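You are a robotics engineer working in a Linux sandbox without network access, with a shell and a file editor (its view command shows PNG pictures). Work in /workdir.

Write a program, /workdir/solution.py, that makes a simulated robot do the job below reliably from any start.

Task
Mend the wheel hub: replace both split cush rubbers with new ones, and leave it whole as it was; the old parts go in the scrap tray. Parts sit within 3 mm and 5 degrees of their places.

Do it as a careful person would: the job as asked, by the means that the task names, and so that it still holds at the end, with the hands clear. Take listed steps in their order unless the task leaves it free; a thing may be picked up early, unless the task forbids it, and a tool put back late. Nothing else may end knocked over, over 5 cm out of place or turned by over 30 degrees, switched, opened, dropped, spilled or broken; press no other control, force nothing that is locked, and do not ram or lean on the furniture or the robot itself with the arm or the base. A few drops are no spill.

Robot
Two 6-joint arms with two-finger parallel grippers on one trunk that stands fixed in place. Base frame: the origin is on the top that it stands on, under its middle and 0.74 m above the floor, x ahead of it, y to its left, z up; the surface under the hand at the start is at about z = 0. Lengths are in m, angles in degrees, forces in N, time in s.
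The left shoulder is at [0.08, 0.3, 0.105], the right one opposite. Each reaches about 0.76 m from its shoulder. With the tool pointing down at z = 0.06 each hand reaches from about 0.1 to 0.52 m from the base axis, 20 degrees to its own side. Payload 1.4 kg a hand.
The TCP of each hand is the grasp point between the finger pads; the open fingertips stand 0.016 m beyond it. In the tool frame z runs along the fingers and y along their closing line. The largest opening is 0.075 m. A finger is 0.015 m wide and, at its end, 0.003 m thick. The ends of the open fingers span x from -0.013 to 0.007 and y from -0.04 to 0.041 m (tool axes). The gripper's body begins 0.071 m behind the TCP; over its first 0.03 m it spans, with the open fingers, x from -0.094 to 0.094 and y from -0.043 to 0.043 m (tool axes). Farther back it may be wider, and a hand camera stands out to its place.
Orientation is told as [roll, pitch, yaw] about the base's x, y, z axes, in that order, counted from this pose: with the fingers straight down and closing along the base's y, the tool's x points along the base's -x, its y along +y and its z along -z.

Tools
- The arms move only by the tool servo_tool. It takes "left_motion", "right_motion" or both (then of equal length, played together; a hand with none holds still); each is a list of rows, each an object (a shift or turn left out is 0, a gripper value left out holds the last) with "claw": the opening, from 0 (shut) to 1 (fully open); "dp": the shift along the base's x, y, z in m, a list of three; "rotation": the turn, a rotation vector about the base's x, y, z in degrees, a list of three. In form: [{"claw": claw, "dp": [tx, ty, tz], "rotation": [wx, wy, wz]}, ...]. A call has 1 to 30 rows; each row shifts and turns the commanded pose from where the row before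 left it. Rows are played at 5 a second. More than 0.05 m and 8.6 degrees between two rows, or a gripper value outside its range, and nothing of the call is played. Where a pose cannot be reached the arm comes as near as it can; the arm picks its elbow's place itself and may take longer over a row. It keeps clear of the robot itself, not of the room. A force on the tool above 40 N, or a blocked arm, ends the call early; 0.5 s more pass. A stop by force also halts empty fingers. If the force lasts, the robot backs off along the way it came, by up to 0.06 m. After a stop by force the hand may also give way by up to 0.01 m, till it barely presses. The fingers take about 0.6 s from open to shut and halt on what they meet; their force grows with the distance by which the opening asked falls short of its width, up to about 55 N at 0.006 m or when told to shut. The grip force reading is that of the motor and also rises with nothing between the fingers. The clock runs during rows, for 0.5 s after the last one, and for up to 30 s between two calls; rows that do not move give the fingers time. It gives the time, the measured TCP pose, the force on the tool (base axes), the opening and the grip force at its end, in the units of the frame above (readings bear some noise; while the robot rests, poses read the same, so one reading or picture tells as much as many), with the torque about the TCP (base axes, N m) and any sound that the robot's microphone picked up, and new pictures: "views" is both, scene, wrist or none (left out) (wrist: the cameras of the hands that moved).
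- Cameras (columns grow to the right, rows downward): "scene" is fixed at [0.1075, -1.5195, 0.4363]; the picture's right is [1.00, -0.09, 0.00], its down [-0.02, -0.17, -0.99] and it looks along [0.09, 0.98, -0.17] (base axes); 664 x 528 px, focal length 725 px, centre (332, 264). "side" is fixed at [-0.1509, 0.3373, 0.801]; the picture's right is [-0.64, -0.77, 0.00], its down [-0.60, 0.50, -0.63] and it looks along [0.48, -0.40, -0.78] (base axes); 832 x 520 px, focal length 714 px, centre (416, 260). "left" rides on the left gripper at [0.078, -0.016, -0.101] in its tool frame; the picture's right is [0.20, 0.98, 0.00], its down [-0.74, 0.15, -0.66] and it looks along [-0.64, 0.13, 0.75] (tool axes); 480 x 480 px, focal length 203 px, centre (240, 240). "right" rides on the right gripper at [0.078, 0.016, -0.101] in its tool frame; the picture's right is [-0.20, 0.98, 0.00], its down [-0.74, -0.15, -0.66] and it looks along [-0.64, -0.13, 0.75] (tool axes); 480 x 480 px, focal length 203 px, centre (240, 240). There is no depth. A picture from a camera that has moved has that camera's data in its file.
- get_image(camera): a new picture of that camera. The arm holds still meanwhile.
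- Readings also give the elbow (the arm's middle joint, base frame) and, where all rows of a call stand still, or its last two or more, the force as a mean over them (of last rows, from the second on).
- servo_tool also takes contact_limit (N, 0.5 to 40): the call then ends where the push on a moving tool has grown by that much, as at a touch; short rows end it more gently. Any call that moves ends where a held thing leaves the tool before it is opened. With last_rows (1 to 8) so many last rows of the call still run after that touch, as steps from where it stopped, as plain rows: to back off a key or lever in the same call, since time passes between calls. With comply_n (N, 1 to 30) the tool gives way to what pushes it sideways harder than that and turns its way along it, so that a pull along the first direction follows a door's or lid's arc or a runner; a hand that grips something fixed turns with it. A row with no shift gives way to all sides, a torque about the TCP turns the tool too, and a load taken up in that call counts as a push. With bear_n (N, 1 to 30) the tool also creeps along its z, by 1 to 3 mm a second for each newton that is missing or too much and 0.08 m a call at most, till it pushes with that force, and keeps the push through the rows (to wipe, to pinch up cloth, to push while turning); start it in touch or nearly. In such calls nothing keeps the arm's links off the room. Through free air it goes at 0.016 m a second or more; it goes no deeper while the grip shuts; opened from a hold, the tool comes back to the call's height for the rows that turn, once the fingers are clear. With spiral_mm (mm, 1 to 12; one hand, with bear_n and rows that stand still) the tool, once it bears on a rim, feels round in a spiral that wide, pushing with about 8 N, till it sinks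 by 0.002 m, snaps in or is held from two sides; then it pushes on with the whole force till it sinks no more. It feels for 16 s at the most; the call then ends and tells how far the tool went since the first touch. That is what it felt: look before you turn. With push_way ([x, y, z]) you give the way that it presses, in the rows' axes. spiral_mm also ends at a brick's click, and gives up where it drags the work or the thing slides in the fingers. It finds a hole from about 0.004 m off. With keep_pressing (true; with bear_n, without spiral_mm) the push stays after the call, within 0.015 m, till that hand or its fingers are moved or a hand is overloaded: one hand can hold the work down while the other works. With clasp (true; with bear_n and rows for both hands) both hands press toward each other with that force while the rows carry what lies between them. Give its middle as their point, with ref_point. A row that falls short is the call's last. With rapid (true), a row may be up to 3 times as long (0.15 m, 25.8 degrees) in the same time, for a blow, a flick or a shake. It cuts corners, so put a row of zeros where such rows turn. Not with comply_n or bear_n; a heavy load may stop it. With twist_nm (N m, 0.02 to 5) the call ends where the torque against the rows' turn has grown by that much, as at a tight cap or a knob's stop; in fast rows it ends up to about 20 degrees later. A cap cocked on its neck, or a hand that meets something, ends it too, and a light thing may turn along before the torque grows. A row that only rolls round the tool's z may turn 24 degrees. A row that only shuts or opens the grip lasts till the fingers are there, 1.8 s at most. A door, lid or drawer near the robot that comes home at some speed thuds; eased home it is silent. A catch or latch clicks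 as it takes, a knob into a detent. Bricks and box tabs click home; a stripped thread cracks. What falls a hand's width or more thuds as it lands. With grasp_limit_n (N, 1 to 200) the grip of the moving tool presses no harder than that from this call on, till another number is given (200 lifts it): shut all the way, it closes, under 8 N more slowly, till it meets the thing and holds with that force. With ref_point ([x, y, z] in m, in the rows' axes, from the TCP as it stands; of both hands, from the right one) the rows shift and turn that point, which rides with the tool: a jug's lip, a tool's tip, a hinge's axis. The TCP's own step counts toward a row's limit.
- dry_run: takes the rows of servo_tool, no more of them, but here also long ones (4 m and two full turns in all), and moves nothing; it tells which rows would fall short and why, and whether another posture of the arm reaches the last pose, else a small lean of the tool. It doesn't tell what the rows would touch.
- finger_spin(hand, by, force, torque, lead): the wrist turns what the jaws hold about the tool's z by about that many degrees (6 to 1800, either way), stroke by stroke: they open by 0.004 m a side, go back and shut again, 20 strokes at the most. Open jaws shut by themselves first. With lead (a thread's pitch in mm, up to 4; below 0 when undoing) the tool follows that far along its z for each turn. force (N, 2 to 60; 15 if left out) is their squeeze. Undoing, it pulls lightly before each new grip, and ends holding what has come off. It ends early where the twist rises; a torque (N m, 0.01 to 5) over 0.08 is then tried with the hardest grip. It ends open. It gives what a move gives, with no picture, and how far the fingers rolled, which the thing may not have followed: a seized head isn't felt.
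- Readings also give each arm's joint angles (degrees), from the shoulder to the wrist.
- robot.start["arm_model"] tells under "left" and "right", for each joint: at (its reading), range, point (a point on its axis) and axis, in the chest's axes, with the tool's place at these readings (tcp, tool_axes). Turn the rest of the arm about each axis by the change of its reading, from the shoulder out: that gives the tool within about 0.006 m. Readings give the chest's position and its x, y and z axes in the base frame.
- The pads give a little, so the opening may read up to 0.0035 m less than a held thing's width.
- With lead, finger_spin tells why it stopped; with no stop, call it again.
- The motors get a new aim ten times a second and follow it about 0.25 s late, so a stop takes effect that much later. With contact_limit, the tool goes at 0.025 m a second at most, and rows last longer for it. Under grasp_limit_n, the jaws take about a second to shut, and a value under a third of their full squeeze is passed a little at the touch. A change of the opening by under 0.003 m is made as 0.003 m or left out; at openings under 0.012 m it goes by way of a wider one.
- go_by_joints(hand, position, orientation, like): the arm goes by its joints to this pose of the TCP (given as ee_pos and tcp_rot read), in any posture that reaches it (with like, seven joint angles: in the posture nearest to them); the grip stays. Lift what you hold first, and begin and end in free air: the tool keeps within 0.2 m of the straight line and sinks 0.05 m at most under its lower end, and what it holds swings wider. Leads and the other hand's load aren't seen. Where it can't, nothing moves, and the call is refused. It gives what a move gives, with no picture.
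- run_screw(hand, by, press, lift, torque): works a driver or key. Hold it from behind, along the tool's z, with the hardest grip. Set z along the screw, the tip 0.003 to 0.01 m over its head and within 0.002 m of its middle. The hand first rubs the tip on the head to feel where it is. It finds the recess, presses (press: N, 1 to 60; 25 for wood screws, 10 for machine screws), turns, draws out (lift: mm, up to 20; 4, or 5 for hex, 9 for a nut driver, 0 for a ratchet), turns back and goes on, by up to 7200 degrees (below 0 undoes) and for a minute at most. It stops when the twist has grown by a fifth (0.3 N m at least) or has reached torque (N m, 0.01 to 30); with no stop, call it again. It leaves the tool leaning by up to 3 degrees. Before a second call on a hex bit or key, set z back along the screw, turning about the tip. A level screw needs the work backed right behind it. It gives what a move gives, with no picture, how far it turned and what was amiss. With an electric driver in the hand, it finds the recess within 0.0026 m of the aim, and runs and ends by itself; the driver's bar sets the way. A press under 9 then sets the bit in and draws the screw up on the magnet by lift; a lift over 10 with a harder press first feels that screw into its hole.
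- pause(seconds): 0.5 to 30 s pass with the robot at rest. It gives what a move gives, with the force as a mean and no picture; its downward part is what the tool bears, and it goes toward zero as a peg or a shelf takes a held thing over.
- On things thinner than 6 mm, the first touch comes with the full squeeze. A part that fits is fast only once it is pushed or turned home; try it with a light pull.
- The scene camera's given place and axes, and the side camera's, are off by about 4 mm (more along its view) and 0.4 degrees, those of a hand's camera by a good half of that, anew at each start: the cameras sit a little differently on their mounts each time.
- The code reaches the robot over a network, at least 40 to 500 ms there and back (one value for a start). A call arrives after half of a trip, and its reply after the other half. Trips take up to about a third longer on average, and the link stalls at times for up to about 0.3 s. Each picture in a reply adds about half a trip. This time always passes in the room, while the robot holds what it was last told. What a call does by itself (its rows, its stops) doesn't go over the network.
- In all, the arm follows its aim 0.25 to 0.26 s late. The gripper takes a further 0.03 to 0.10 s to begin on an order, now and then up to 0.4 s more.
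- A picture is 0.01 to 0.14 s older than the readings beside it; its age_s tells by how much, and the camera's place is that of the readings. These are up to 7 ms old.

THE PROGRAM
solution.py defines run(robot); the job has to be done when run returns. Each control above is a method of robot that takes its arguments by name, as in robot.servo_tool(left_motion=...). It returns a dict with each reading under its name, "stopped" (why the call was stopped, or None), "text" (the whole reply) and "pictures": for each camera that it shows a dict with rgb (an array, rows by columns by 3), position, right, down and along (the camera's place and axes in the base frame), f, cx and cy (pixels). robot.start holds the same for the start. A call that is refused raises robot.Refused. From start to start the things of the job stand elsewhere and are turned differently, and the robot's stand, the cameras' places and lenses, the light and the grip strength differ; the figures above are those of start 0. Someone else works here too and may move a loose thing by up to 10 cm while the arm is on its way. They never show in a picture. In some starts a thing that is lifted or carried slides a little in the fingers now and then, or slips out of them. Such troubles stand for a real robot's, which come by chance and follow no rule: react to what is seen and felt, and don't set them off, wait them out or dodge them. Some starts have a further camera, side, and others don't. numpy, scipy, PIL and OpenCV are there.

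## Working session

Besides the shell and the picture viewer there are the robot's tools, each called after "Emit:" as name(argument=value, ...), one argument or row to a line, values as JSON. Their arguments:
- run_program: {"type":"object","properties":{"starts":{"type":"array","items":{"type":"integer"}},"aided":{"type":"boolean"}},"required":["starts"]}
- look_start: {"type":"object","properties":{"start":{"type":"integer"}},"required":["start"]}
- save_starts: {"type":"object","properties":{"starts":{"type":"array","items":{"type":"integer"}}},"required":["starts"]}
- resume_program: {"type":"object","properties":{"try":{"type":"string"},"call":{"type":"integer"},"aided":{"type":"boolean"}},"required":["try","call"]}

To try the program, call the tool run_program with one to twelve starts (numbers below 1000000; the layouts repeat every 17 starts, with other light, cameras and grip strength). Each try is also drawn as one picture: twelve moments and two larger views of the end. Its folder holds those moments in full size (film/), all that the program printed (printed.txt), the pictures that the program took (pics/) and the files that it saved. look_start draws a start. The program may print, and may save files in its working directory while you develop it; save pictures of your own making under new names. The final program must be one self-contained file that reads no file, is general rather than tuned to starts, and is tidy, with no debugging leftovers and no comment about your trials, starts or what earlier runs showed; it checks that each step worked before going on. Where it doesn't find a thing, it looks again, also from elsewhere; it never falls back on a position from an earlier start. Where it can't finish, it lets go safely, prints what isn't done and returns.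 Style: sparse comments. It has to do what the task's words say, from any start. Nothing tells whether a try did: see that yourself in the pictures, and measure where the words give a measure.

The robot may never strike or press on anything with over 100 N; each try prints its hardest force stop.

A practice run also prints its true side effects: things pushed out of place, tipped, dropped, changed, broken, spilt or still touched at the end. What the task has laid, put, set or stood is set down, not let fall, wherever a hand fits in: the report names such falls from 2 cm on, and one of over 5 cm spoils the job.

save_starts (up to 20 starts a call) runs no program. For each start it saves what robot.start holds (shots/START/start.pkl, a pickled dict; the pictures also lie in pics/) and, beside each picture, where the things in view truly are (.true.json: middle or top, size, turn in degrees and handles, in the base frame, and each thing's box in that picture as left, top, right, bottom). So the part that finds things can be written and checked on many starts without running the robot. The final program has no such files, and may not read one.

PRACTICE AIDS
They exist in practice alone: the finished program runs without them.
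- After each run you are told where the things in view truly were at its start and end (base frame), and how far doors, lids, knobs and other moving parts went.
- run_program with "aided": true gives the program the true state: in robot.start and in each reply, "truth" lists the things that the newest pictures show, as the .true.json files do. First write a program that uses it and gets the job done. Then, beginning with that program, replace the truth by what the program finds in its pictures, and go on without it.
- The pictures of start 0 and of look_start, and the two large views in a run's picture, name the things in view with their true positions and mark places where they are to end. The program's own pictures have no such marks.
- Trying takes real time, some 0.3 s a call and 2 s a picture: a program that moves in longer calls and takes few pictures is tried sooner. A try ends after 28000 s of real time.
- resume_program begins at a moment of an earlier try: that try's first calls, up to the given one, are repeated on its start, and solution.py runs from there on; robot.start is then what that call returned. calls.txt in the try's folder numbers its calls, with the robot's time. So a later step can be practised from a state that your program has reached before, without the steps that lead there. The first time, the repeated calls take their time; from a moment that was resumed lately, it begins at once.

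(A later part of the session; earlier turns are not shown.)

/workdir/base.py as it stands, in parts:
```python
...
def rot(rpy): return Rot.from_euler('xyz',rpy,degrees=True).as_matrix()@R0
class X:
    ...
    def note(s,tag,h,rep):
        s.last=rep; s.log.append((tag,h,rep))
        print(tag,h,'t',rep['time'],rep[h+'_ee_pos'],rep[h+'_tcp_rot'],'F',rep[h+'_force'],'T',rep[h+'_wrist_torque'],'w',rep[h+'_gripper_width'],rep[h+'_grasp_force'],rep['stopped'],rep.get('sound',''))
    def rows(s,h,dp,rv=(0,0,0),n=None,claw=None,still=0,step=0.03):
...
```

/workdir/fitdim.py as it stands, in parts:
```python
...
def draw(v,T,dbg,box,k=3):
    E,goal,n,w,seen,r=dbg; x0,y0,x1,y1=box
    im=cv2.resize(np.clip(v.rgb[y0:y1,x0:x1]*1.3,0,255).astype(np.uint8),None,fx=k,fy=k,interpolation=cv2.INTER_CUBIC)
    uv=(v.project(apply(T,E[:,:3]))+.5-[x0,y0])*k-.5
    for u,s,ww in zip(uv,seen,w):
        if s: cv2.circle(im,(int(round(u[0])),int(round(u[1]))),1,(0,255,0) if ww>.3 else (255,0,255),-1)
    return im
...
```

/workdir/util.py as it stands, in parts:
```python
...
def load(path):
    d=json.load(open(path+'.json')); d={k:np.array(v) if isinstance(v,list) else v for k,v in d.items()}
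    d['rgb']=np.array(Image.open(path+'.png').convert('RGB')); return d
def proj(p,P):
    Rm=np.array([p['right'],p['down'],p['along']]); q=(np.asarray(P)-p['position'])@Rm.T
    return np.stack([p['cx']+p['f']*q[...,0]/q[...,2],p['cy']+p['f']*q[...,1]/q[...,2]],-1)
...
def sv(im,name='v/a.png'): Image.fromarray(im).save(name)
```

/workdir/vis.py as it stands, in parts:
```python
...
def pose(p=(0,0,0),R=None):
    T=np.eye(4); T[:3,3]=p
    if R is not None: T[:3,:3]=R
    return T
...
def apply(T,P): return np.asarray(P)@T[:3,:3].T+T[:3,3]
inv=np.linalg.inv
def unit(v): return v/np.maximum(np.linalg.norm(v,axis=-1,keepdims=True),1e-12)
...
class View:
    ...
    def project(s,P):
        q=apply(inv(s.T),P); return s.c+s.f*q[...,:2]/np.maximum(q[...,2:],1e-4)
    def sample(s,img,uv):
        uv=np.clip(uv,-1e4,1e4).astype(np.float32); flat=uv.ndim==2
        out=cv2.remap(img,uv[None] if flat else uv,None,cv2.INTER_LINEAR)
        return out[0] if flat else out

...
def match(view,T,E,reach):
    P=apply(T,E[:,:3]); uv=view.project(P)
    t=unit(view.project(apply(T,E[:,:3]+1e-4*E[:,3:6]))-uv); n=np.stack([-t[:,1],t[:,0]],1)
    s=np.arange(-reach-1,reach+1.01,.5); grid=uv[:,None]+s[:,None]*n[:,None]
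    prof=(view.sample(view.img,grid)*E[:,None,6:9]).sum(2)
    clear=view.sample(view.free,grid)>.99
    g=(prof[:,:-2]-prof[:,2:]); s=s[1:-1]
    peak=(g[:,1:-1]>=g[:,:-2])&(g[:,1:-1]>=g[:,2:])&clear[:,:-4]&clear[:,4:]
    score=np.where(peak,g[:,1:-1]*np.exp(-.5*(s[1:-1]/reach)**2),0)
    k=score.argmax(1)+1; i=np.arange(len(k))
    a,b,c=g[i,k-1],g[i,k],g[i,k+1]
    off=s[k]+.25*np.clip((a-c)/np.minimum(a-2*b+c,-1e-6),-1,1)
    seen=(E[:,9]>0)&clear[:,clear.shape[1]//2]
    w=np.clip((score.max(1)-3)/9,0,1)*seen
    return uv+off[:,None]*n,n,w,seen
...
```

View /workdir/v/a.png

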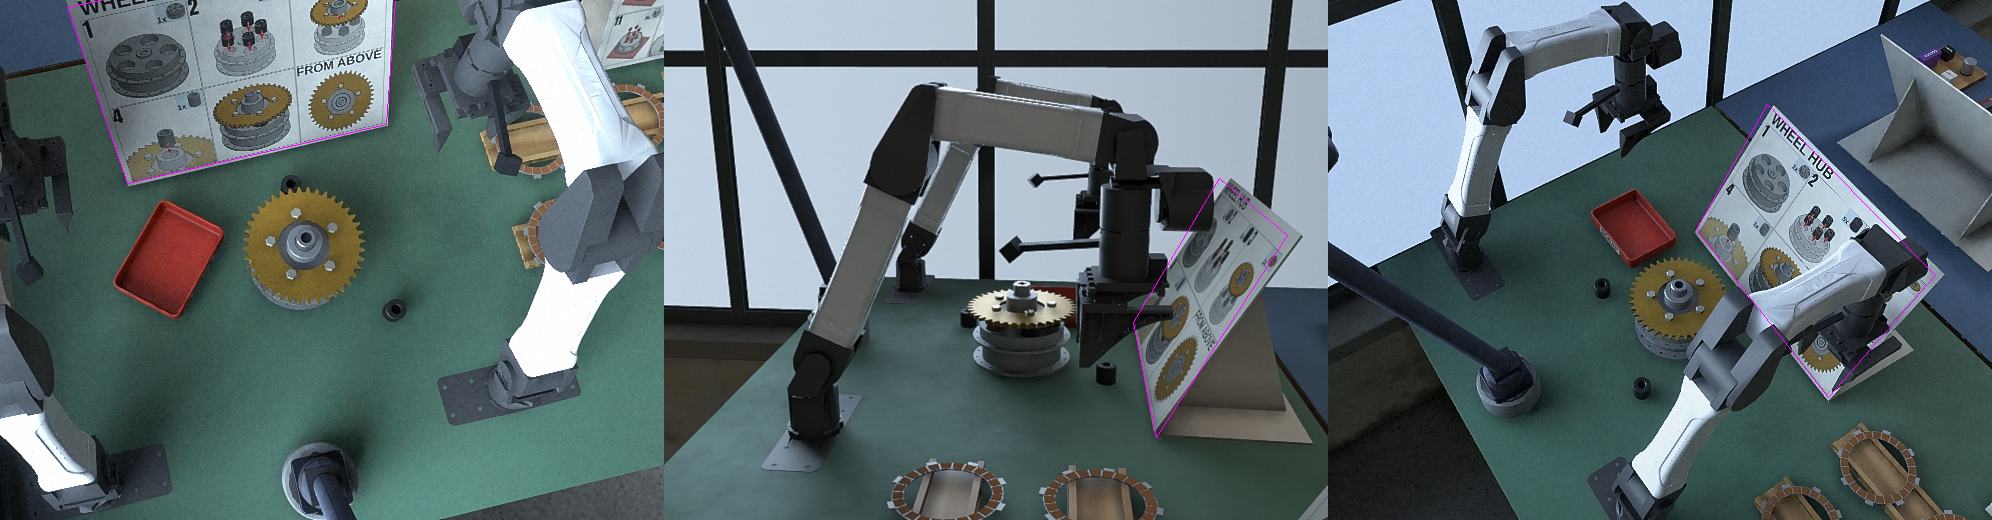

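```bash
cd /workdir; python3 - <<'E'
from util import *
from vis import *
from base import rot
ims=[]
for h in ('left','right'):
    st=[]
    for s in range(17):
        d=pickle.load(open(f'shots/{s}/start.pkl','rb')); p=d['pictures'][h]; st.append(p['rgb'].astype(float))
        v=View(p); M=inv(pose(d[h+'_ee_pos'],rot(d[h+'_tcp_rot'])))@v.T
        if s<3: print(h,p['f'],p['rgb'].shape,M[:3,3].round(4),M[:3,:3].T.round(3).tolist())
    print([pickle.load(open(f'shots/{s}/start.pkl','rb'))['pictures'][h]['f'] for s in range(17)])
    im=np.clip(255*(np.mean(st,0)/255)**.7,0,255).astype(np.uint8)[180:480,60:430]
    im=cv2.resize(im,None,fx=2.8,fy=2.8,interpolation=cv2.INTER_CUBIC)
    v.T=M; w=.0375
    for y in (-1,1):
        F=[(.007,y*w,.016),(.007,y*w,-.058),(.007,y*(w+.027),-.047),(.007,y*(w+.002),.016)]
        cv2.polylines(im,[((v.project(np.array(F))+.5-[60,180])*2.8).astype(np.int32)],True,(255,0,255))
        F=[(-.007,y*w,.016),(-.045,y*w,-.035),(-.085,y*w,-.045)]
        cv2.polylines(im,[((v.project(np.array(F))+.5-[60,180])*2.8).astype(np.int32)],False,(255,255,0))
    ims.append(im)
sv(np.hstack(ims))
E
```

```text
left 202.8 (480, 480, 3) [ 0.0782 -0.0158 -0.1   ] [[0.203, 0.979, -0.001], [-0.738, 0.152, -0.657], [-0.643, 0.134, 0.754]]
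left 202.8 (480, 480, 3) [ 0.0789 -0.0166 -0.1001] [[0.202, 0.979, -0.0], [-0.738, 0.152, -0.658], [-0.644, 0.133, 0.753]]
left 202.8 (480, 480, 3) [ 0.078  -0.0168 -0.1002] [[0.205, 0.979, -0.0], [-0.738, 0.155, -0.657], [-0.643, 0.135, 0.754]]
[202.8, 202.8, 202.8, 202.8, 202.8, 202.8, 202.8, 202.8, 202.8, 202.8, 202.8, 202.8, 202.8, 202.8, 202.8, 202.8, 202.8]
right 202.8 (480, 480, 3) [ 0.0777  0.0166 -0.101 ] [[-0.203, 0.979, -0.002], [-0.739, -0.154, -0.656], [-0.643, -0.132, 0.754]]
right 202.8 (480, 480, 3) [ 0.0785  0.0167 -0.1014] [[-0.203, 0.979, -0.0], [-0.738, -0.153, -0.657], [-0.643, -0.134, 0.754]]
right 202.8 (480, 480, 3) [ 0.0789  0.0159 -0.1011] [[-0.2, 0.98, -0.001], [-0.739, -0.151, -0.657], [-0.643, -0.131, 0.754]]
[202.8, 202.8, 202.8, 202.8, 202.8, 202.8, 202.8, 202.8, 202.8, 202.8, 202.8, 202.8, 202.8, 202.8, 202.8, 202.8, 202.8]
```

View /workdir/v/a.png

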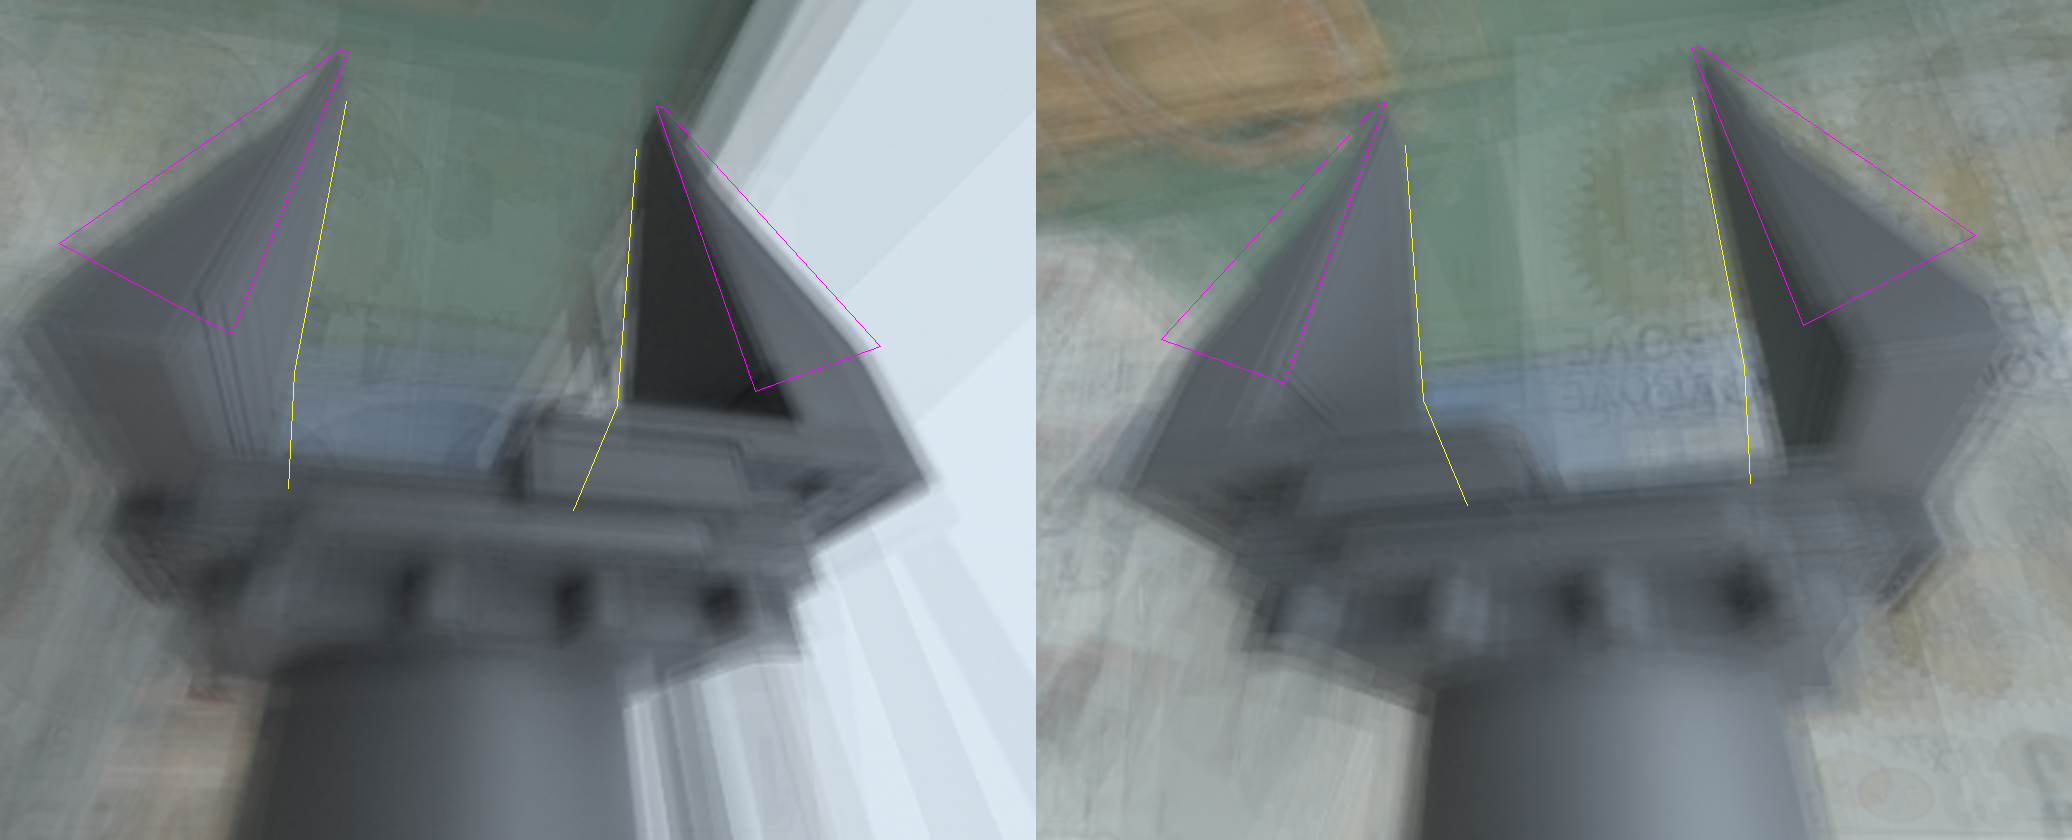

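```bash
cd /workdir; python3 - <<'E'
import re
s=open('vis.py').read()
s=s.replace("""    prof=(view.sample(view.img,grid)*E[:,None,6:9]).sum(2)
""","""    prof=view.sample(view.img,grid); step=prof[:,:-2]-prof[:,2:]
""").replace("g=(prof[:,:-2]-prof[:,2:]); s=s[1:-1]","g=np.where(E[:,6:9].any(1)[:,None],(step*E[:,None,6:9]).sum(2),np.linalg.norm(step,axis=2)); s=s[1:-1]")
open('vis.py','w').write(s)
E
cat > fitfing.py <<'E'
from util import *
from vis import *
from base import rot
from fitdim import draw
from scipy.optimize import least_squares
ZO=np.array([.013,0,-.015,-.03,-.045]); ZI=np.array([.012,0,-.015,-.03])
par=np.r_[.006,.003,.0032,.007,.013,.02,.027,-.008,-.017,-.03,-.042]
def edges(par,w):
    rows=[]
    for y in (-1,1):
        O=np.c_[np.interp(-ZO,[-.016,.047],par[:2]),y*(w/2+par[2:7]),ZO]; I=np.c_[par[7:11],np.full(4,y*w/2),ZI]
        for L in (O,I):
            for a,b in zip(L[:-1],L[1:]):
                for t in (.1,.3,.5,.7,.9): rows.append(np.r_[a+(b-a)*t,unit(b-a),0,0,0,1])
    return np.array(rows)
items=[]
def add(d,h,key):
    v=View(d['pictures'][h]); s=1 if h=='left' else -1
    M=inv(pose(d[h+'_ee_pos'],rot(d[h+'_tcp_rot'])))@v.T
    M[:3,3]=[.0782,-.0163*s,-.1005]; v.T=M; items.append(dict(v=v,w=d[h+'_gripper_width'],key=key,T=np.eye(4)))
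for s in range(17):
    for h in ('left','right'): add(pickle.load(open(f'shots/{s}/start.pkl','rb')),h,(s,h))
for r in ('002','004'):
    for tag,h,rep in pickle.load(open(f'runs/{r}_start0/log.pkl','rb')):
        if h in rep['pictures'] and rep[h+'_grasp_force']<3: add(rep,h,(0,h))
keys=sorted({i['key'] for i in items}); off=np.zeros((len(keys),3))
for it,reach in enumerate((7,7,5,4,3,3,2,2)):
    data=[match(I['v'],pose(off[keys.index(I['key'])]),edges(par,I['w']),reach) for I in items]
    def res(x):
        o=x[11:].reshape(-1,3); out=[]; Es={}
        for I,(goal,n,w,seen) in zip(items,data):
            if I['w'] not in Es: Es[I['w']]=edges(x[:11],I['w'])
            out.append(np.sqrt(w)*((goal-I['v'].project(Es[I['w']][:,:3]+o[keys.index(I['key'])]))*n).sum(1))
        return np.concatenate(out+[o.ravel()*100,o.mean(0)*1e5,(x[:11]-par)*100])
    s=least_squares(res,np.r_[par,off.ravel()],loss='cauchy',f_scale=.15*reach,x_scale=.001,max_nfev=8); par=s.x[:11]; off=s.x[11:].reshape(-1,3)
print(par.round(4).tolist(),np.median(abs(s.fun))); print('std mm',(off.std(0)*1000).round(2),'max',(abs(off).max(0)*1000).round(1),'L/R mean',(off[::2].mean(0)*1000).round(2)); print((off[:6]*1000).round(1))
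ims=[]
for j in (2,7,39,42):
    I=items[j]; T=pose(off[keys.index(I['key'])]); E=edges(par,I['w']); goal,n,w,seen=match(I['v'],T,E,2); r=((goal-I['v'].project(apply(T,E[:,:3])))*n).sum(1)
    ims.append(draw(I['v'],T,(E,goal,n,w*(abs(r)<.6),seen,r),(70,185,400,345)))
sv(np.vstack([np.hstack(ims[:2]),np.hstack(ims[2:])]))
E
time python3 fitfing.py
```

```text
[0.008, 0.0076, 0.0016, 0.004, 0.007, 0.0135, 0.0198, -0.0068, -0.0174, -0.0277, -0.038] 0.22473506225216952
std mm [2.3  1.77 2.15] max [6.1 3.4 5.8] L/R mean [ 0.09 -0.6   0.39]
[[-0.9 -0.2  1.7]
 [-1.8  0.9 -2.2]
 [-0.3 -1.5 -0.6]
 [ 1.8 -0.1 -0.5]
 [-1.2 -0.1  3.2]
 [-3.4 -0.1  3.2]]
real	0m49.229s
user	0m55.538s
sys	0m0.378s
```

View /workdir/v/a.png

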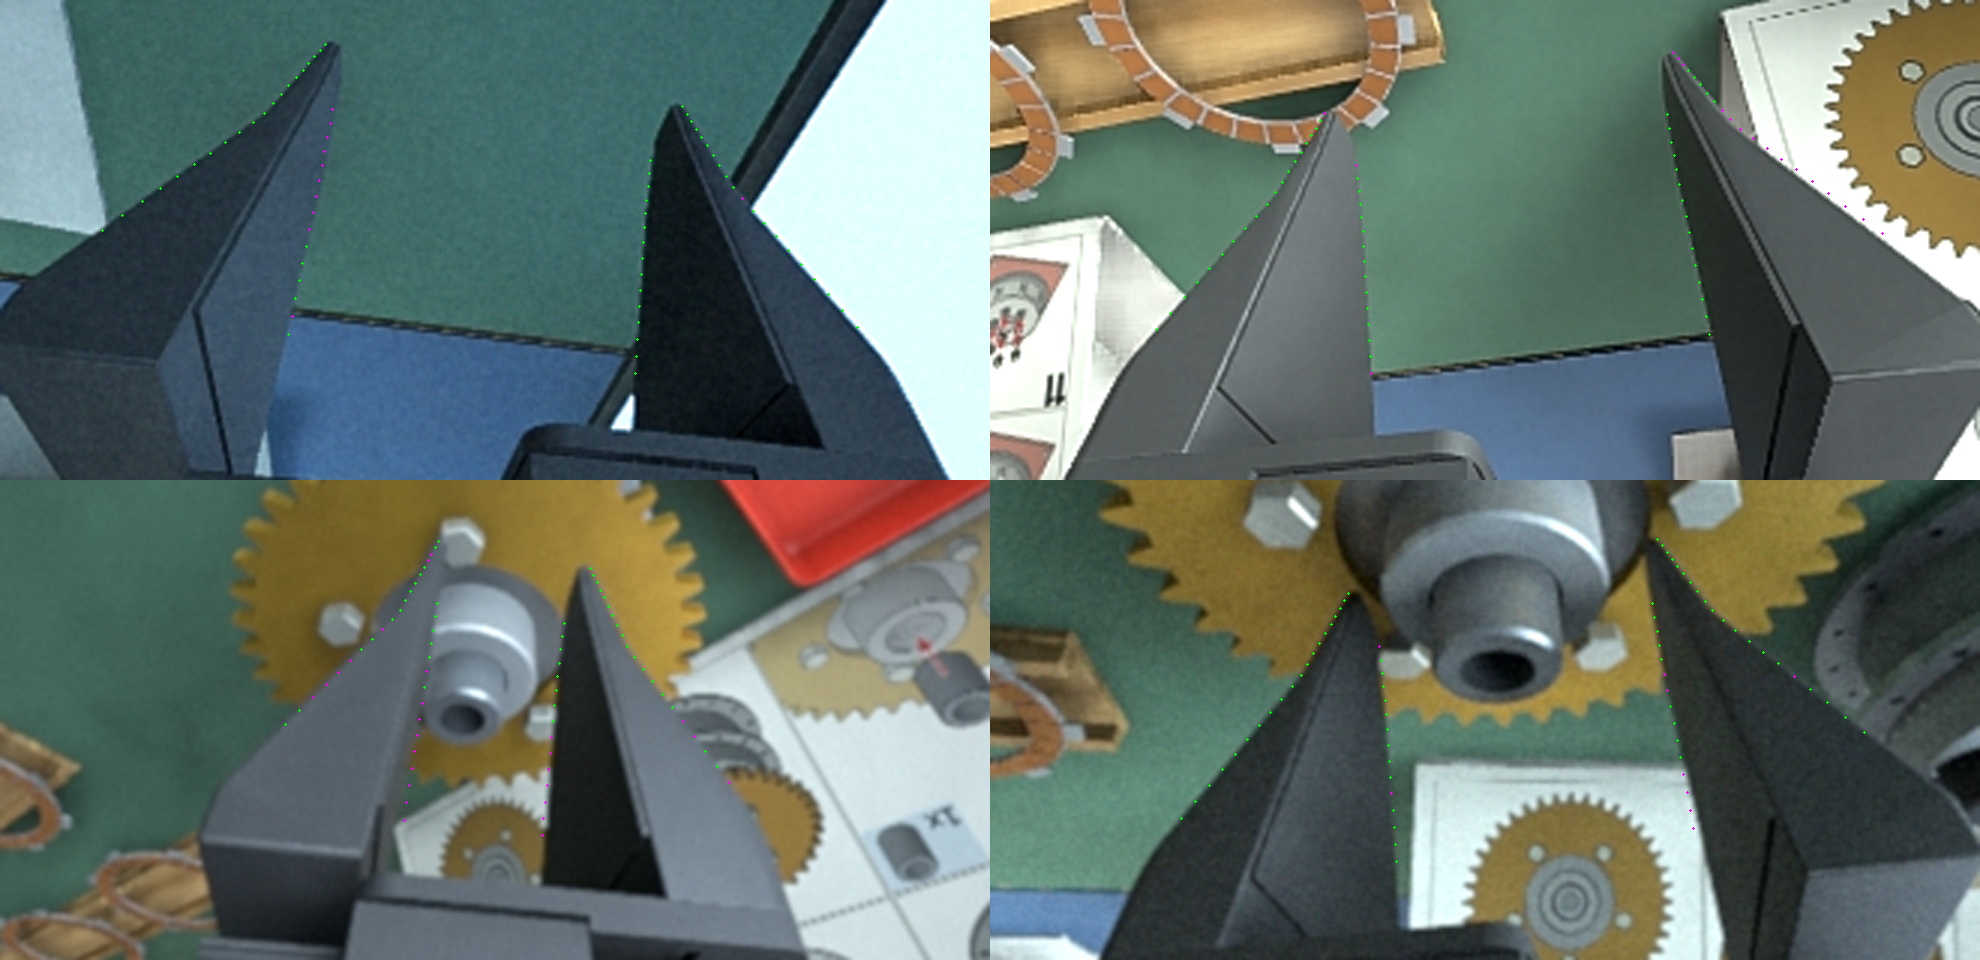

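```bash
cd /workdir; df -h . | tail -1; mkdir -p src
cat > src/1_geometry.py <<'E'
"""Replace the split cush rubbers of a wheel hub, guided by the hand cameras."""
import itertools

import cv2
import numpy as np
from scipy.spatial.transform import Rotation

X, Y, Z = np.eye(3)
DEG = np.pi / 180
inv = np.linalg.inv
norm = np.linalg.norm

# Part sizes. Hub and carrier share one frame when assembled, with its origin on the bench.
FACE_Z, RIM_R, FLANGE_R = 0.064, 0.066, 0.076
POCKET_R, SEAT_Z, PROUD_Z = 0.016, 0.048, 0.076
RUBBER_R, RUBBER_H, BORE_R = 0.015, 0.028, 0.0062
PIN_Z, PLATE_Z, PLATE_T, BOLT_Z, BOSS_Z, SPACER_Z = 0.056, 0.09, 0.0055, 0.0963, 0.108, 0.126
TIP_R, ROOT_R, RECESS_R, BOSS_R, SPACER_R, BOLT_R = 0.0839, 0.0765, 0.036, 0.024, 0.013, 0.0069
TEETH, FIFTH = 40, 72 * DEG
TRAY_HALF, TRAY_FLOOR, TRAY_H = np.array([0.075, 0.055]), 0.004, 0.03
LEAFLET_HALF, LEAFLET_H, LEAFLET_RUN, LEAFLET_DEPTH = 0.21, 0.265, 0.15, 0.193


class Retry(Exception):
    """A step did not work; look again and try anew."""


class Stuck(Exception):
    """The job cannot be finished."""


def turn(vector):
    return Rotation.from_rotvec(vector).as_matrix()


def spin(axis, angle):
    return turn(np.multiply.outer(angle, axis).reshape(-1, 3)).reshape(np.shape(angle) + (3, 3))


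def rotvec(R):
    return Rotation.from_matrix(R).as_rotvec()


def pose(p=(0, 0, 0), R=np.eye(3)):
    T = np.zeros(np.broadcast_shapes(np.shape(p)[:-1], np.shape(R)[:-2]) + (4, 4))
    T[..., :3, :3], T[..., :3, 3], T[..., 3, 3] = R, p, 1
    return T


def apply(T, P):
    P = np.asarray(P, float)
    if P.ndim == 1:
        return T[..., :3, :3] @ P + T[..., :3, 3]
    return P @ np.swapaxes(T[..., :3, :3], -1, -2) + T[..., None, :3, 3]


def raised(T, height):
    return pose(Z * height) @ T


def yaw_of(T):
    return np.arctan2(T[1, 0] - T[0, 1], T[0, 0] + T[1, 1])


def tilt_of(T):
    return np.arccos(np.clip(T[2, 2], -1, 1))


def upright(xy, z=0.0, yaw=0.0):
    return pose((xy[0], xy[1], z), spin(Z, yaw))


def wrap(angle, period=2 * np.pi):
    return (angle + period / 2) % period - period / 2


def unit(v):
    return v / np.maximum(norm(v, axis=-1, keepdims=True), 1e-12)


def polar(r, angle, z):
    return np.stack(np.broadcast_arrays(r * np.cos(angle), r * np.sin(angle), z), -1).astype(float)


def ring(r, z, n, phase=0.0):
    return polar(r, phase + np.arange(n) * 2 * np.pi / n, z)


def lattice(*axes):
    return np.stack(np.meshgrid(*axes, indexing="ij"), -1).reshape(-1, len(axes)).astype(float)


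def ramp(value, low, high):
    return np.clip((value - low) / (high - low), 0, 1)


POCKETS = ring(0.046, 0, 5)
E
cat > src/2_vision.py <<'E'


class View:
    """A picture with its camera pose and maps of colour classes (+1 yes, -1 no, 0 hidden)."""

    def __init__(self, picture):
        self.picture = picture  # dbg
        self.image = cv2.GaussianBlur(np.asarray(picture["rgb"], np.float32), (0, 0), 0.6)
        U, _, V = np.linalg.svd(np.array([picture["right"], picture["down"], picture["along"]]).T)
        self.T = self.read = pose(picture["position"], U @ V)
        self.f = float(picture["f"])
        self.centre = np.array([picture["cx"], picture["cy"]]) - 0.5
        self.open = np.ones(self.image.shape[:2], np.float32)
        r, g, b = cv2.split(cv2.GaussianBlur(self.image, (0, 0), 0.8) + 4)
        red, blue = np.log(r / g), np.log(b / g)
        green = ramp(red, -0.14, -0.26) * ramp(red + blue, -0.13, -0.28) * ramp(blue, 0.2, 0.1)
        bench = np.median(g[green > 0.8]) if (green > 0.8).sum() > 500 else np.median(g)
        dark = ramp(g / bench, 0.85, 0.6) * ramp(red - blue, 0.35, 0.2)
        green *= ramp(g / bench, 0.3, 0.5)
        scarlet = ramp(red, 0.4, 0.65) * ramp(blue, -0.55, -0.4)
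        warm = ramp(red - blue, 0.1, 0.3) * ramp(red, -0.08, 0.02) * (1 - scarlet)
        black = dark * (1 - green)
        self.classes = {"bench": green, "red": scarlet, "warm": warm, "black": black,
                        "tan": warm * ramp(blue, -0.65, -0.45),
                        "grey": (1 - green) * (1 - warm) * (1 - scarlet) * (1 - black)}

    @property
    def eye(self):
        return self.T[:3, 3]

    def project(self, P):
        q = (P - self.eye) @ self.T[:3, :3]
        return self.centre + self.f * q[..., :2] / np.maximum(q[..., 2:], 1e-4)

    @staticmethod
    def sample(image, uv):
        grid = np.clip(uv, -1e4, 1e4).astype(np.float32).reshape(-1, uv.shape[-2], 2)
        return cv2.remap(image, grid, None, cv2.INTER_LINEAR).reshape(uv.shape[:-1] + image.shape[2:])

    def shows(self, name, P):
        return self.sample((2 * self.classes[name] - 1) * self.open, self.project(P))

    def cover(self, P):
        """Mark the outline round these points as hidden."""
        outline = cv2.convexHull(np.clip(self.project(P), -5e3, 5e3).round().astype(np.int32))
        cv2.fillConvexPoly(self.open, outline, 0)


def search(views, T, terms, spread, pivot=(0, 0, 0), first=600):
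    """Random search round T for the pose at which the marked points show the expected colours."""
    random = np.random.default_rng(0)
    spread = np.array(spread, float)
    for level in range(9):
        step = random.uniform(-1, 1, (300 if level else first, 6)) * spread * 0.55 ** level
        step[0] = 0
        centre = apply(T, pivot)
        poses = pose(centre + step[:, :3], turn(step[:, 3:])) @ pose(-centre) @ T
        score = sum(weight * view.shows(name, apply(poses, P)).mean(1)
                    for name, P, weight in terms for view in views)
        T = poses[score.argmax()]
    return T, score.max() / sum(abs(weight) for _, _, weight in terms)


def best_yaw(view, T, terms):
    poses = T @ pose(R=spin(Z, np.arange(-36, 36) * DEG))
    return poses[sum(weight * view.shows(name, apply(poses, P)).mean(1) for name, P, weight in terms).argmax()]


def on_pockets(r, z, n):
    return (POCKETS[:, None] + ring(r, z, n)).reshape(-1, 3)


def frame_of(half, z, n=6):
    side = np.linspace(-1, 1, n)
    flat = np.vstack([lattice(side, [-1, 1]), lattice([-1, 1], side)]) * half
    return np.column_stack([flat, np.full(len(flat), z)])


CARRIER_DISC = [("warm", np.vstack([ring(r, PLATE_Z, 24, r * 99) for r in (0.057, 0.066, 0.074)]), 1.0),
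                ("warm", np.vstack([ring(r, PLATE_Z - 0.003, 24, r * 99) for r in (0.089, 0.096)]), -0.8),
                ("warm", np.vstack([ring(r, PLATE_Z, 12) for r in (0.015, 0.031)]), -0.6)]
CARRIER_BOLTS = [("warm", on_pockets(0.004, BOLT_Z - 0.002, 5), -0.5),
                 ("warm", np.vstack([ring(0.046, PLATE_Z, 5, a * DEG) for a in (16, 36, 56)]), 0.3)]
HUB_DISC = [("bench", np.vstack([ring(0.062, FACE_Z, 24), ring(0.072, 0.046, 24), ring(0.072, 0.002, 24)]), -1.0),
            ("bench", np.vstack([ring(0.084, z, 24, z * 99) for z in (0.002, 0.046)]), 0.6),
            ("grey", np.vstack([ring(0.02, FACE_Z, 12), ring(0.008, FACE_Z, 6)]), 0.8)]
HUB_RUBBERS = [("grey", on_pockets(0.0105, PROUD_Z - 0.003, 8), -1.0),
               ("grey", np.vstack([ring(r, FACE_Z + 0.003, 5, FIFTH / 2) for r in (0.035, 0.046, 0.057)]), 0.6)]
TRAY_SHAPE = [("red", np.vstack([frame_of(TRAY_HALF * 0.5, TRAY_FLOOR), frame_of(TRAY_HALF - 0.007, 0.026)]), 1.0),
              ("red", np.vstack([frame_of(TRAY_HALF + 0.008, z) for z in (0, TRAY_H)]), -1.0)]
LEAFLET_SHAPE = [
    ("bench", lattice([0.01, 0.04, 0.1], np.linspace(-0.2, 0.2, 15), [0]) @ [[1, 0, LEAFLET_H / LEAFLET_RUN], Y, Z], -1.0),
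    ("bench", lattice([-0.008, -0.025], np.linspace(-0.2, 0.2, 15), [0]), 1.0),
    ("bench", lattice([0.01, 0.03], [-0.245, -0.225, 0.225, 0.245], [0]), 0.4)]

# Edge models are rows of point, tangent, colour step from outside to inside (0: any), and visibility.
WARMER, DARKER = np.array([1.0, 0, -1]), np.array([-0.5, -0.5, -0.5])
GREYER, BLACKER = np.array([1.0, -1, 1]), np.array([0.5, -1.5, 0.5])


def edge_rows(P, tangent, colour, visible=True):
    return np.column_stack([P, np.broadcast_to(tangent, P.shape), np.broadcast_to(colour, P.shape),
                            np.broadcast_to(visible, len(P))])


def hidden(P, eye, cylinders):
    ray, out = eye - P, np.zeros(len(P), bool)
    for x, y, r, low, high in cylinders:
        near, far = np.maximum((low - P[:, 2]) / ray[:, 2], 0), np.minimum((high - P[:, 2]) / ray[:, 2], 1)
        offset = P[:, :2] - (x, y)
        t = -(offset * ray[:, :2]).sum(1) / np.maximum((ray[:, :2] ** 2).sum(1), 1e-12)
        t = np.clip(t, near, np.maximum(near, far))
        out |= (far > near + 1e-4) & (norm(offset + t[:, None] * ray[:, :2], axis=1) < r)
    return out


def seen_on(P, eye, z):
    return P + (eye - P) * ((z - P[:, 2]) / (eye[2] - P[:, 2]))[:, None]


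def outline(eye, centre, far, near, colour, n, cylinders=()):
    """Edges of a round thing; far and near are its (radius, height) as seen from the eye, or None."""
    out = ring(1, 0, n)
    facing = ((eye - centre) * out).sum(1) > (far or near)[0]
    r, z = np.where(facing[:, None], near or far, far or near).T
    P = centre + out * r[:, None] + np.outer(z, Z)
    wanted = np.where(facing, near is not None, far is not None)
    return edge_rows(P, np.cross(Z, out), colour, wanted & ~hidden(P, eye, cylinders))


def carrier_edges(eye):
    angles = ((np.arange(TEETH)[:, None] + [-0.3, -0.1, 0.1, 0.3]) * 2 * np.pi / TEETH).ravel()
    corners = polar(np.tile([ROOT_R, TIP_R, TIP_R, ROOT_R], TEETH), angles, PLATE_Z)
    sides = np.roll(corners, -1, 0) - corners
    flank = np.arange(4 * TEETH) % 4 != 1
    P, tangent = (corners + sides / 2)[flank], unit(sides)[flank]
    out = np.cross(tangent, Z)
    P[:, 2] -= PLATE_T * (((eye - P) * out).sum(1) > 0)
    tower = [(0, 0, BOSS_R + 0.002, 0.08, BOSS_Z + 0.001), (0, 0, SPACER_R + 0.002, 0.1, SPACER_Z + 0.001)]
    visible = ~hidden(P, eye, tower)
    for z in PLATE_Z - PLATE_T * np.array([0, 0.5, 1]):
        q = seen_on(P + 0.0012 * out, eye, z)
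        phase = np.abs(wrap(np.arctan2(q[:, 1], q[:, 0]) * TEETH / (2 * np.pi), 1))
        visible &= norm(q[:, :2], axis=1) > np.interp(phase, [0.1, 0.3], [TIP_R, ROOT_R])
    bolts = [(x, y, BOLT_R + 0.0015, 0.08, BOLT_Z) for x, y, _ in POCKETS]
    recess = outline(eye, 0 * Z, (RECESS_R, PLATE_Z - PLATE_T), (RECESS_R, PLATE_Z), -WARMER, 40, tower + bolts)
    heads = [outline(eye, c, (BOLT_R, BOLT_Z), (BOLT_R, PLATE_Z), -WARMER, 12, tower) for c in POCKETS]
    return np.vstack([edge_rows(P, tangent, WARMER, visible), recess] + heads)


def hub_edges(eye, kinds):
    """kinds tells for each pocket what it holds: good, split, empty, or None where that is not known."""
    rubbers = [(x, y, RUBBER_R + 0.0015, 0.06, PROUD_Z + 0.001)
               for (x, y, _), kind in zip(POCKETS, kinds) if kind != "empty"]
    drum = [(0, 0, RIM_R + 0.001, 0.04, FACE_Z)]
    top = (RUBBER_R, PROUD_Z - 0.0005)
    rows = []
    for centre, kind in zip(POCKETS, kinds):
        others = [c for c in rubbers if norm(centre[:2] - c[:2]) > 0.01]
        if kind == "good":
            rows.append(outline(eye, centre, top, (POCKET_R, FACE_Z), DARKER, 28, others))
        elif kind == "split":
            rows.append(outline(eye, centre, top, (RUBBER_R, FACE_Z), WARMER, 28, others))
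        elif kind == "empty":
            rows.append(outline(eye, centre, (POCKET_R, FACE_Z), (POCKET_R, FACE_Z), 0 * Z, 28, others))
    rim = outline(eye, 0 * Z, (RIM_R, FACE_Z), None, GREYER, 72, rubbers)
    flange = outline(eye, 0 * Z, (FLANGE_R, 0.046), (FLANGE_R, 0.042), GREYER, 72, rubbers + drum)
    for edges, z in ((rim, 0.046), (flange, 0.004)):
        edges[:, 9] *= norm(seen_on(edges[:, :3], eye, z)[:, :2], axis=1) > FLANGE_R + 0.002
    foot = outline(eye, 0 * Z, (FLANGE_R, 0.004), (FLANGE_R, 0.001), GREYER, 72,
                   drum + [(0, 0, FLANGE_R + 0.001, 0.04, 0.047)])
    return np.vstack(rows + [rim, flange, foot])


def rubber_edges(eye, colour):
    """A rubber with its origin in the middle of its lower end."""
    low, high = 0.0005, RUBBER_H - 0.0005
    rows = [outline(eye, 0 * Z, (RUBBER_R, high), (RUBBER_R, low), colour, 40)]
    reach = norm(eye[:2])
    if reach > 1.5 * RUBBER_R:
        for way in (1, -1):
            angle = np.arctan2(eye[1], eye[0]) + way * np.arccos(RUBBER_R / reach)
            rows.append(edge_rows(polar(RUBBER_R, angle, np.linspace(0.003, 0.025, 7)), way * Z, colour))
    return np.vstack(rows)


def finger_lines(side, opening):
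    """The outer and the inner outline of a finger in the tool frame."""
    outer = np.array([(0.008, 0.0016, 0.013), (0.0079, 0.004, 0), (0.0078, 0.007, -0.015),
                      (0.0077, 0.0135, -0.03), (0.0076, 0.0198, -0.045)])
    inner = np.array([(-0.0068, 0, 0.012), (-0.0174, 0, 0), (-0.0277, 0, -0.015), (-0.038, 0, -0.03)])
    return [(line + Y * opening / 2) * (1, side, 1) for line in (outer, inner)]


def finger_edges(opening):
    along = np.linspace(0.1, 0.9, 5)
    return np.vstack([edge_rows(a + np.outer(along, b - a), unit(b - a), 0 * Z)
                      for side in (1, -1) for line in finger_lines(side, opening) for a, b in zip(line, line[1:])])


def match_edges(view, T, edges, reach):
    """For each model edge, the nearest fitting edge in the picture across it."""
    uv = view.project(apply(T, edges[:, :3]))
    tangent = unit(view.project(apply(T, edges[:, :3] + 1e-4 * edges[:, 3:6])) - uv)
    normal = np.column_stack([-tangent[:, 1], tangent[:, 0]])
    offsets = np.arange(-reach - 1, reach + 1.01, 0.5)
    grid = uv[:, None] + offsets[:, None] * normal[:, None]
    profile, clear = view.sample(view.image, grid), view.sample(view.open, grid) > 0.99
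    step, colour = profile[:, :-2] - profile[:, 2:], edges[:, None, 6:9]
    strength = np.where(colour.any(2), (step * colour).sum(2), norm(step, axis=2))
    before, here, after = strength[:, :-2], strength[:, 1:-1], strength[:, 2:]
    peak = (here >= before) & (here >= after) & clear[:, :-4] & clear[:, 4:]
    score = np.where(peak, here * np.exp(-0.5 * (offsets[2:-2] / reach) ** 2), 0)
    best = np.arange(len(score)), score.argmax(1)
    bend = np.minimum(before[best] - 2 * here[best] + after[best], -1e-6)
    offset = offsets[2:-2][best[1]] + 0.25 * np.clip((before[best] - after[best]) / bend, -1, 1)
    seen = (edges[:, 9] > 0) & clear[:, len(offsets) // 2]
    return uv + offset[:, None] * normal, normal, ramp(score[best], 3, 12) * seen, seen


def track(view, T, model, pivot, reaches=(5, 4, 3, 2, 2), doubt=(0.03, 0.1)):
    """Fit the pose of an edge model. Gives the pose and the share of its edges in view that fit."""
    start = T
    prior = 0.3 / np.repeat(doubt, 3) ** 2
    for reach in reaches:
        edges = model(apply(inv(T), view.eye))
        goal, normal, weight, seen = match_edges(view, T, edges, reach)
        for _ in range(5):
            P, centre = apply(T, edges[:, :3]), apply(T, pivot)
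            q = apply(inv(view.T), P)
            depth = np.maximum(q[:, 2:], 0.01)
            error = ((goal - view.project(P)) * normal).sum(1)
            slope = np.hstack([normal, -(normal * q[:, :2]).sum(1, keepdims=True) / depth]) * view.f / depth
            slope = slope @ view.T[:3, :3].T
            J = np.hstack([slope, np.cross(P - centre, slope)])
            trust = weight / (1 + (error / (0.35 * reach)) ** 2) ** 2
            back = np.r_[apply(start, pivot) - centre, rotvec(start[:3, :3] @ T[:3, :3].T)]
            step = np.linalg.solve(J.T @ (J * trust[:, None]) + np.diag(prior), J.T @ (trust * error) + prior * back)
            T = pose(centre + step[:3], turn(step[3:])) @ pose(-centre) @ T
    fitting = (weight > 0.2) & (np.abs(error) < 1)
    view.drawn = getattr(view, "drawn", []) + [(view.project(apply(T, edges[seen, :3])), fitting[seen])]  # dbg
    return T, fitting.sum() / max(seen.sum(), 0.15 * len(seen))
E
cat > src/3_find.py <<'E'


def find_carrier(view, guess, spans=(0.015, 0.05, 0.14)):
    pivot = Z * PLATE_Z
    for span in spans:
        T, _ = search([view], guess, CARRIER_DISC, (span, span, 0.008, 0.04, 0.04, 0), pivot, first=1500)
        T = best_yaw(view, T, CARRIER_BOLTS)
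        T, _ = search([view], T, CARRIER_DISC + CARRIER_BOLTS, (0.003, 0.003, 0.008, 0.06, 0.06, 0.05), pivot)
        fits = [track(view, T @ pose(R=spin(Z, twist * DEG)), carrier_edges, pivot) for twist in (0, -3, 3)]
        T, quality = max(fits, key=lambda fit: fit[1])
        if quality > 0.65:
            return nearest_turn(T, guess)
    return None


def nearest_turn(T, guess):
    """Of the five like poses of hub or carrier, the one nearest to the guess."""
    twist = yaw_of(inv(guess) @ T)
    return T @ pose(R=spin(Z, wrap(twist, FIFTH) - twist))


def pocket_kinds(view, T):
    kinds = []
    for centre in POCKETS:
        P = apply(T, centre + ring(0.0105, PROUD_Z, 24))
        seen = view.sample(view.open, view.project(P)) > 0.99
        if seen.mean() < 0.6:
            kinds.append(None)
            continue
        tan, black, grey = ((view.shows(name, P)[seen] > 0).mean() for name in ("tan", "black", "grey"))
        say("      pocket", round(tan, 2), round(black, 2), round(grey, 2))  # dbg
        kinds.append("split" if tan > 0.5 else "good" if black > 0.7 else "empty" if grey > 0.4 else None)
    return kinds


def find_hub(view, guess, spans=(0.012, 0.05, 0.14)):
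    """The pose of the open hub and what its pockets hold."""
    pivot = Z * FACE_Z
    for span in spans:
        T = guess
        if span > 0.02:
            T, _ = search([view], T, HUB_DISC, (span, span, 0, 0, 0, 0), pivot, first=1500)
            T = best_yaw(view, T, HUB_RUBBERS)
        T, _ = search([view], T, HUB_DISC + HUB_RUBBERS, (0.012, 0.012, 0.006, 0.03, 0.03, 0.1), pivot)
        for reaches in ((6, 5, 4), (3, 2, 2)):
            kinds = pocket_kinds(view, T)
            T, quality = track(view, T, lambda eye: hub_edges(eye, kinds), pivot, reaches)
        if quality > 0.6 and sum(kind in ("good", "split") for kind in kinds) >= 2:
            return nearest_turn(T, guess), pocket_kinds(view, T)
    return None


BENCH_X, BENCH_Y, CELL = np.arange(-0.15, 0.62, 0.004), np.arange(-0.5, 0.75, 0.004), 0.004
BENCH = lattice(BENCH_X, BENCH_Y, [0]).reshape(len(BENCH_X), len(BENCH_Y), 3)


def bare_bench(views):
    """The cells of the bench that some picture shows bare."""
    return np.any([cv2.blur(view.shows("bench", BENCH), (3, 3)) > 0.6 for view in views], 0)


def spot_rubbers(views, colour):
    """Places where something of a rubber's size and colour is on the bench, the surest first."""
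    middle = BENCH + Z * RUBBER_H / 2
    disc = cv2.getStructuringElement(cv2.MORPH_ELLIPSE, (7, 7)).astype(np.float32)
    score = np.zeros(BENCH.shape[:2])
    for view in views:
        inside = cv2.filter2D(view.shows(colour, middle), -1, disc / disc.sum())
        cells = np.nonzero(inside > 0.1)
        if not 0 < len(cells[0]) < 30000:
            continue
        ray = unit(middle[cells] - view.eye)
        across = unit(np.cross(ray, Z + 1e-3 * X))
        circle = ring(0.027, 0, 16) @ np.stack([across, np.cross(ray, across), ray], 1) + middle[cells][:, None]
        alone = (view.shows("bench", circle).mean(1) - view.shows(colour, circle).mean(1)) / 2
        score[cells] += inside[cells] * np.where(alone > 0.25, alone, 0)
        score -= 2 * np.maximum(cv2.blur(view.shows("bench", middle), (3, 3)) - 0.5, 0)
    places = []
    while score.max() > 0.25 and len(places) < 8:
        place = BENCH[np.unravel_index(score.argmax(), score.shape)]
        say("      spot", colour, place[:2], round(score.max(), 2))  # dbg
        places.append(place[:2])
        score[norm(BENCH - place, axis=2) < 0.027] = 0
    return places
E
cat > build.py <<'E'
import glob,sys
final=len(sys.argv)>1 and sys.argv[1]=='final'
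out=''
for f in sorted(glob.glob('src/*.py')):
    if final and 'dbg' in f: continue
    out+=''.join(l for l in open(f) if not (final and l.rstrip().endswith('# dbg')))
if len(sys.argv)>1 and not final: out+=open(sys.argv[1]).read()
open('solution.py','w').write(out); compile(out,'solution.py','exec')
E
cat > src/9_dbg.py <<'E'


import pickle
np.set_printoptions(precision=4, suppress=True, linewidth=200)
QUIET = ["      pocket"]
RECORDS = []


def say(*a):
    if a[0] not in QUIET:
        print(*a)


def brief(T, z=0.0):
    return f"{apply(T, Z * z).round(4)} rot {np.degrees(rotvec(T[:3, :3])).round(1)}"


def overlay(view, k=2, last=3):
    im = cv2.resize(np.clip(255 * (np.asarray(view.picture["rgb"]) / 255) ** 0.8, 0, 255).astype(np.uint8), None, fx=k, fy=k, interpolation=cv2.INTER_CUBIC)
    for uv, ok in getattr(view, "drawn", [])[-last:]:
        for u, o in zip((uv + 0.5) * k - 0.5, ok):
            if np.abs(u).max() < 5000:
                cv2.circle(im, (int(round(u[0])), int(round(u[1]))), 1, (0, 255, 0) if o else (255, 0, 255), -1)
    return im
E
python3 build.py; python3 - <<'E'
from util import load,sv
from solution import *
import time,json
for f in ['002_start0/pics/049_left','002_start0/pics/051_left','003_start0/pics/007_left','004_start0/pics/003_right','004_start0/pics/004_right']:
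    v=View(load('runs/'+f)); t=time.time(); T=find_carrier(v,upright((.31+.08,-.05))); print(f,T is not None and brief(T,.08),round(time.time()-t,2))
for f in ['038','040','041','042']:
    v=View(load(f'runs/004_start0/pics/{f}_left')); t=time.time(); r=find_hub(v,upright((.31+.06,0.05))); print(f,r and (brief(r[0],.08),r[1]),round(time.time()-t,2))
QUIET.append('      spot')
for s in range(17):
    d=pickle.load(open(f'shots/{s}/start.pkl','rb')); th={}
    for c in ['scene','side','left','right']:
        for t in json.load(open(f'shots/{s}/pics/000_{c}.true.json'))['things']:
            if t['name']=='cush rubber' and t['centre'][2]<.02: th[tuple(t['centre'][:2])]=1
    vs=[View(d['pictures'][c]) for c in ('scene','side')]
    print(s,[[int(1000*min(norm(p-np.array(k)) for k in th)) for p in spot_rubbers(w,'black')] for w in (vs,vs[:1],vs[1:])],end=' ')
E
```

```text
/dev/vda        252G  1.5G   80G   2% /
002_start0/pics/049_left [0.3091 0.0025 0.0735] rot [ 0.5 -1.1 -1.1] 0.28
002_start0/pics/051_left [ 0.3124 -0.0037  0.0812] rot [-0.3 -0.8 -1.3] 0.18
003_start0/pics/007_left [ 0.3115 -0.0039  0.0801] rot [-0.1 -1.  -1.6] 0.28
004_start0/pics/003_right [ 0.3139 -0.0043  0.0848] rot [-0.3  1.8  3.3] 0.18
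004_start0/pics/004_right [ 0.3133 -0.0037  0.0834] rot [-0.3  1.9  3.5] 0.19
038 ('[ 0.3141 -0.0032  0.0781] rot [-0.8 -2.  -0.5]', ['good', 'split', 'good', 'split', 'empty']) 0.13
040 ('[ 0.3126 -0.0038  0.0784] rot [-0.3 -1.2 -1.3]', ['good', 'split', 'good', 'split', 'good']) 0.14
041 ('[ 0.3116 -0.0012  0.0777] rot [ 0.  -1.2 -1.2]', ['empty', 'split', 'good', 'split', 'good']) 0.14
042 ('[ 0.3113 -0.0017  0.0772] rot [-0.  -1.3 -1.1]', ['empty', 'split', 'good', 'split', 'good']) 0.22
0 [[12, 1], [32, 22, 43, 21, 56, 25], [1, 1, 597]] 1 [[4, 3, 390], [2, 3, 390], [4, 7, 491, 329, 288]] 2 [[2, 3, 409, 289, 85, 369], [4, 3, 31, 85], [2, 406, 344, 3, 289, 369]] 3 [[4, 4, 606, 368, 117], [16, 27, 44], [6, 4, 606, 368, 117]] 4 [[2, 2, 207, 340], [10, 18, 10, 25], [2, 2, 340]] 5 [[6, 0, 355, 121], [3, 10, 121], [355, 20, 4]] 6 [[3, 4, 307, 339], [7, 13], [3, 1, 276, 186, 296, 339]] 7 [[1, 3, 197, 273, 588, 385], [10, 23, 5, 381, 35], [3, 3, 197, 273, 588]] 8 [[8, 153, 214, 377, 30, 241], [8, 27, 377], [168, 154, 214, 150, 182, 241]] 9 [[4, 5, 23, 440, 24, 442, 300, 105], [6, 4], [10, 4, 20, 440, 24, 442, 300, 105]] 10 [[4, 9, 144, 576, 499], [12, 500, 27, 576], [8, 9, 144]] 11 [[3, 4, 323], [4, 4, 323, 612], [5, 32, 25]] 12 [[3, 5, 28], [5, 7, 475], [19, 9]] 13 [[12, 14], [11, 10], [12, 12, 16, 17]] 14 [[18, 11, 14, 318, 38, 295, 21], [22, 9, 10], [35, 6, 27, 5, 318, 295]] 15 [[3, 3, 267, 484], [12, 7, 16, 21, 35], [5, 6, 272, 484]] 16 [[2, 5, 195, 108, 30, 247], [2, 5, 30, 247], [198, 17, 108]] 
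```

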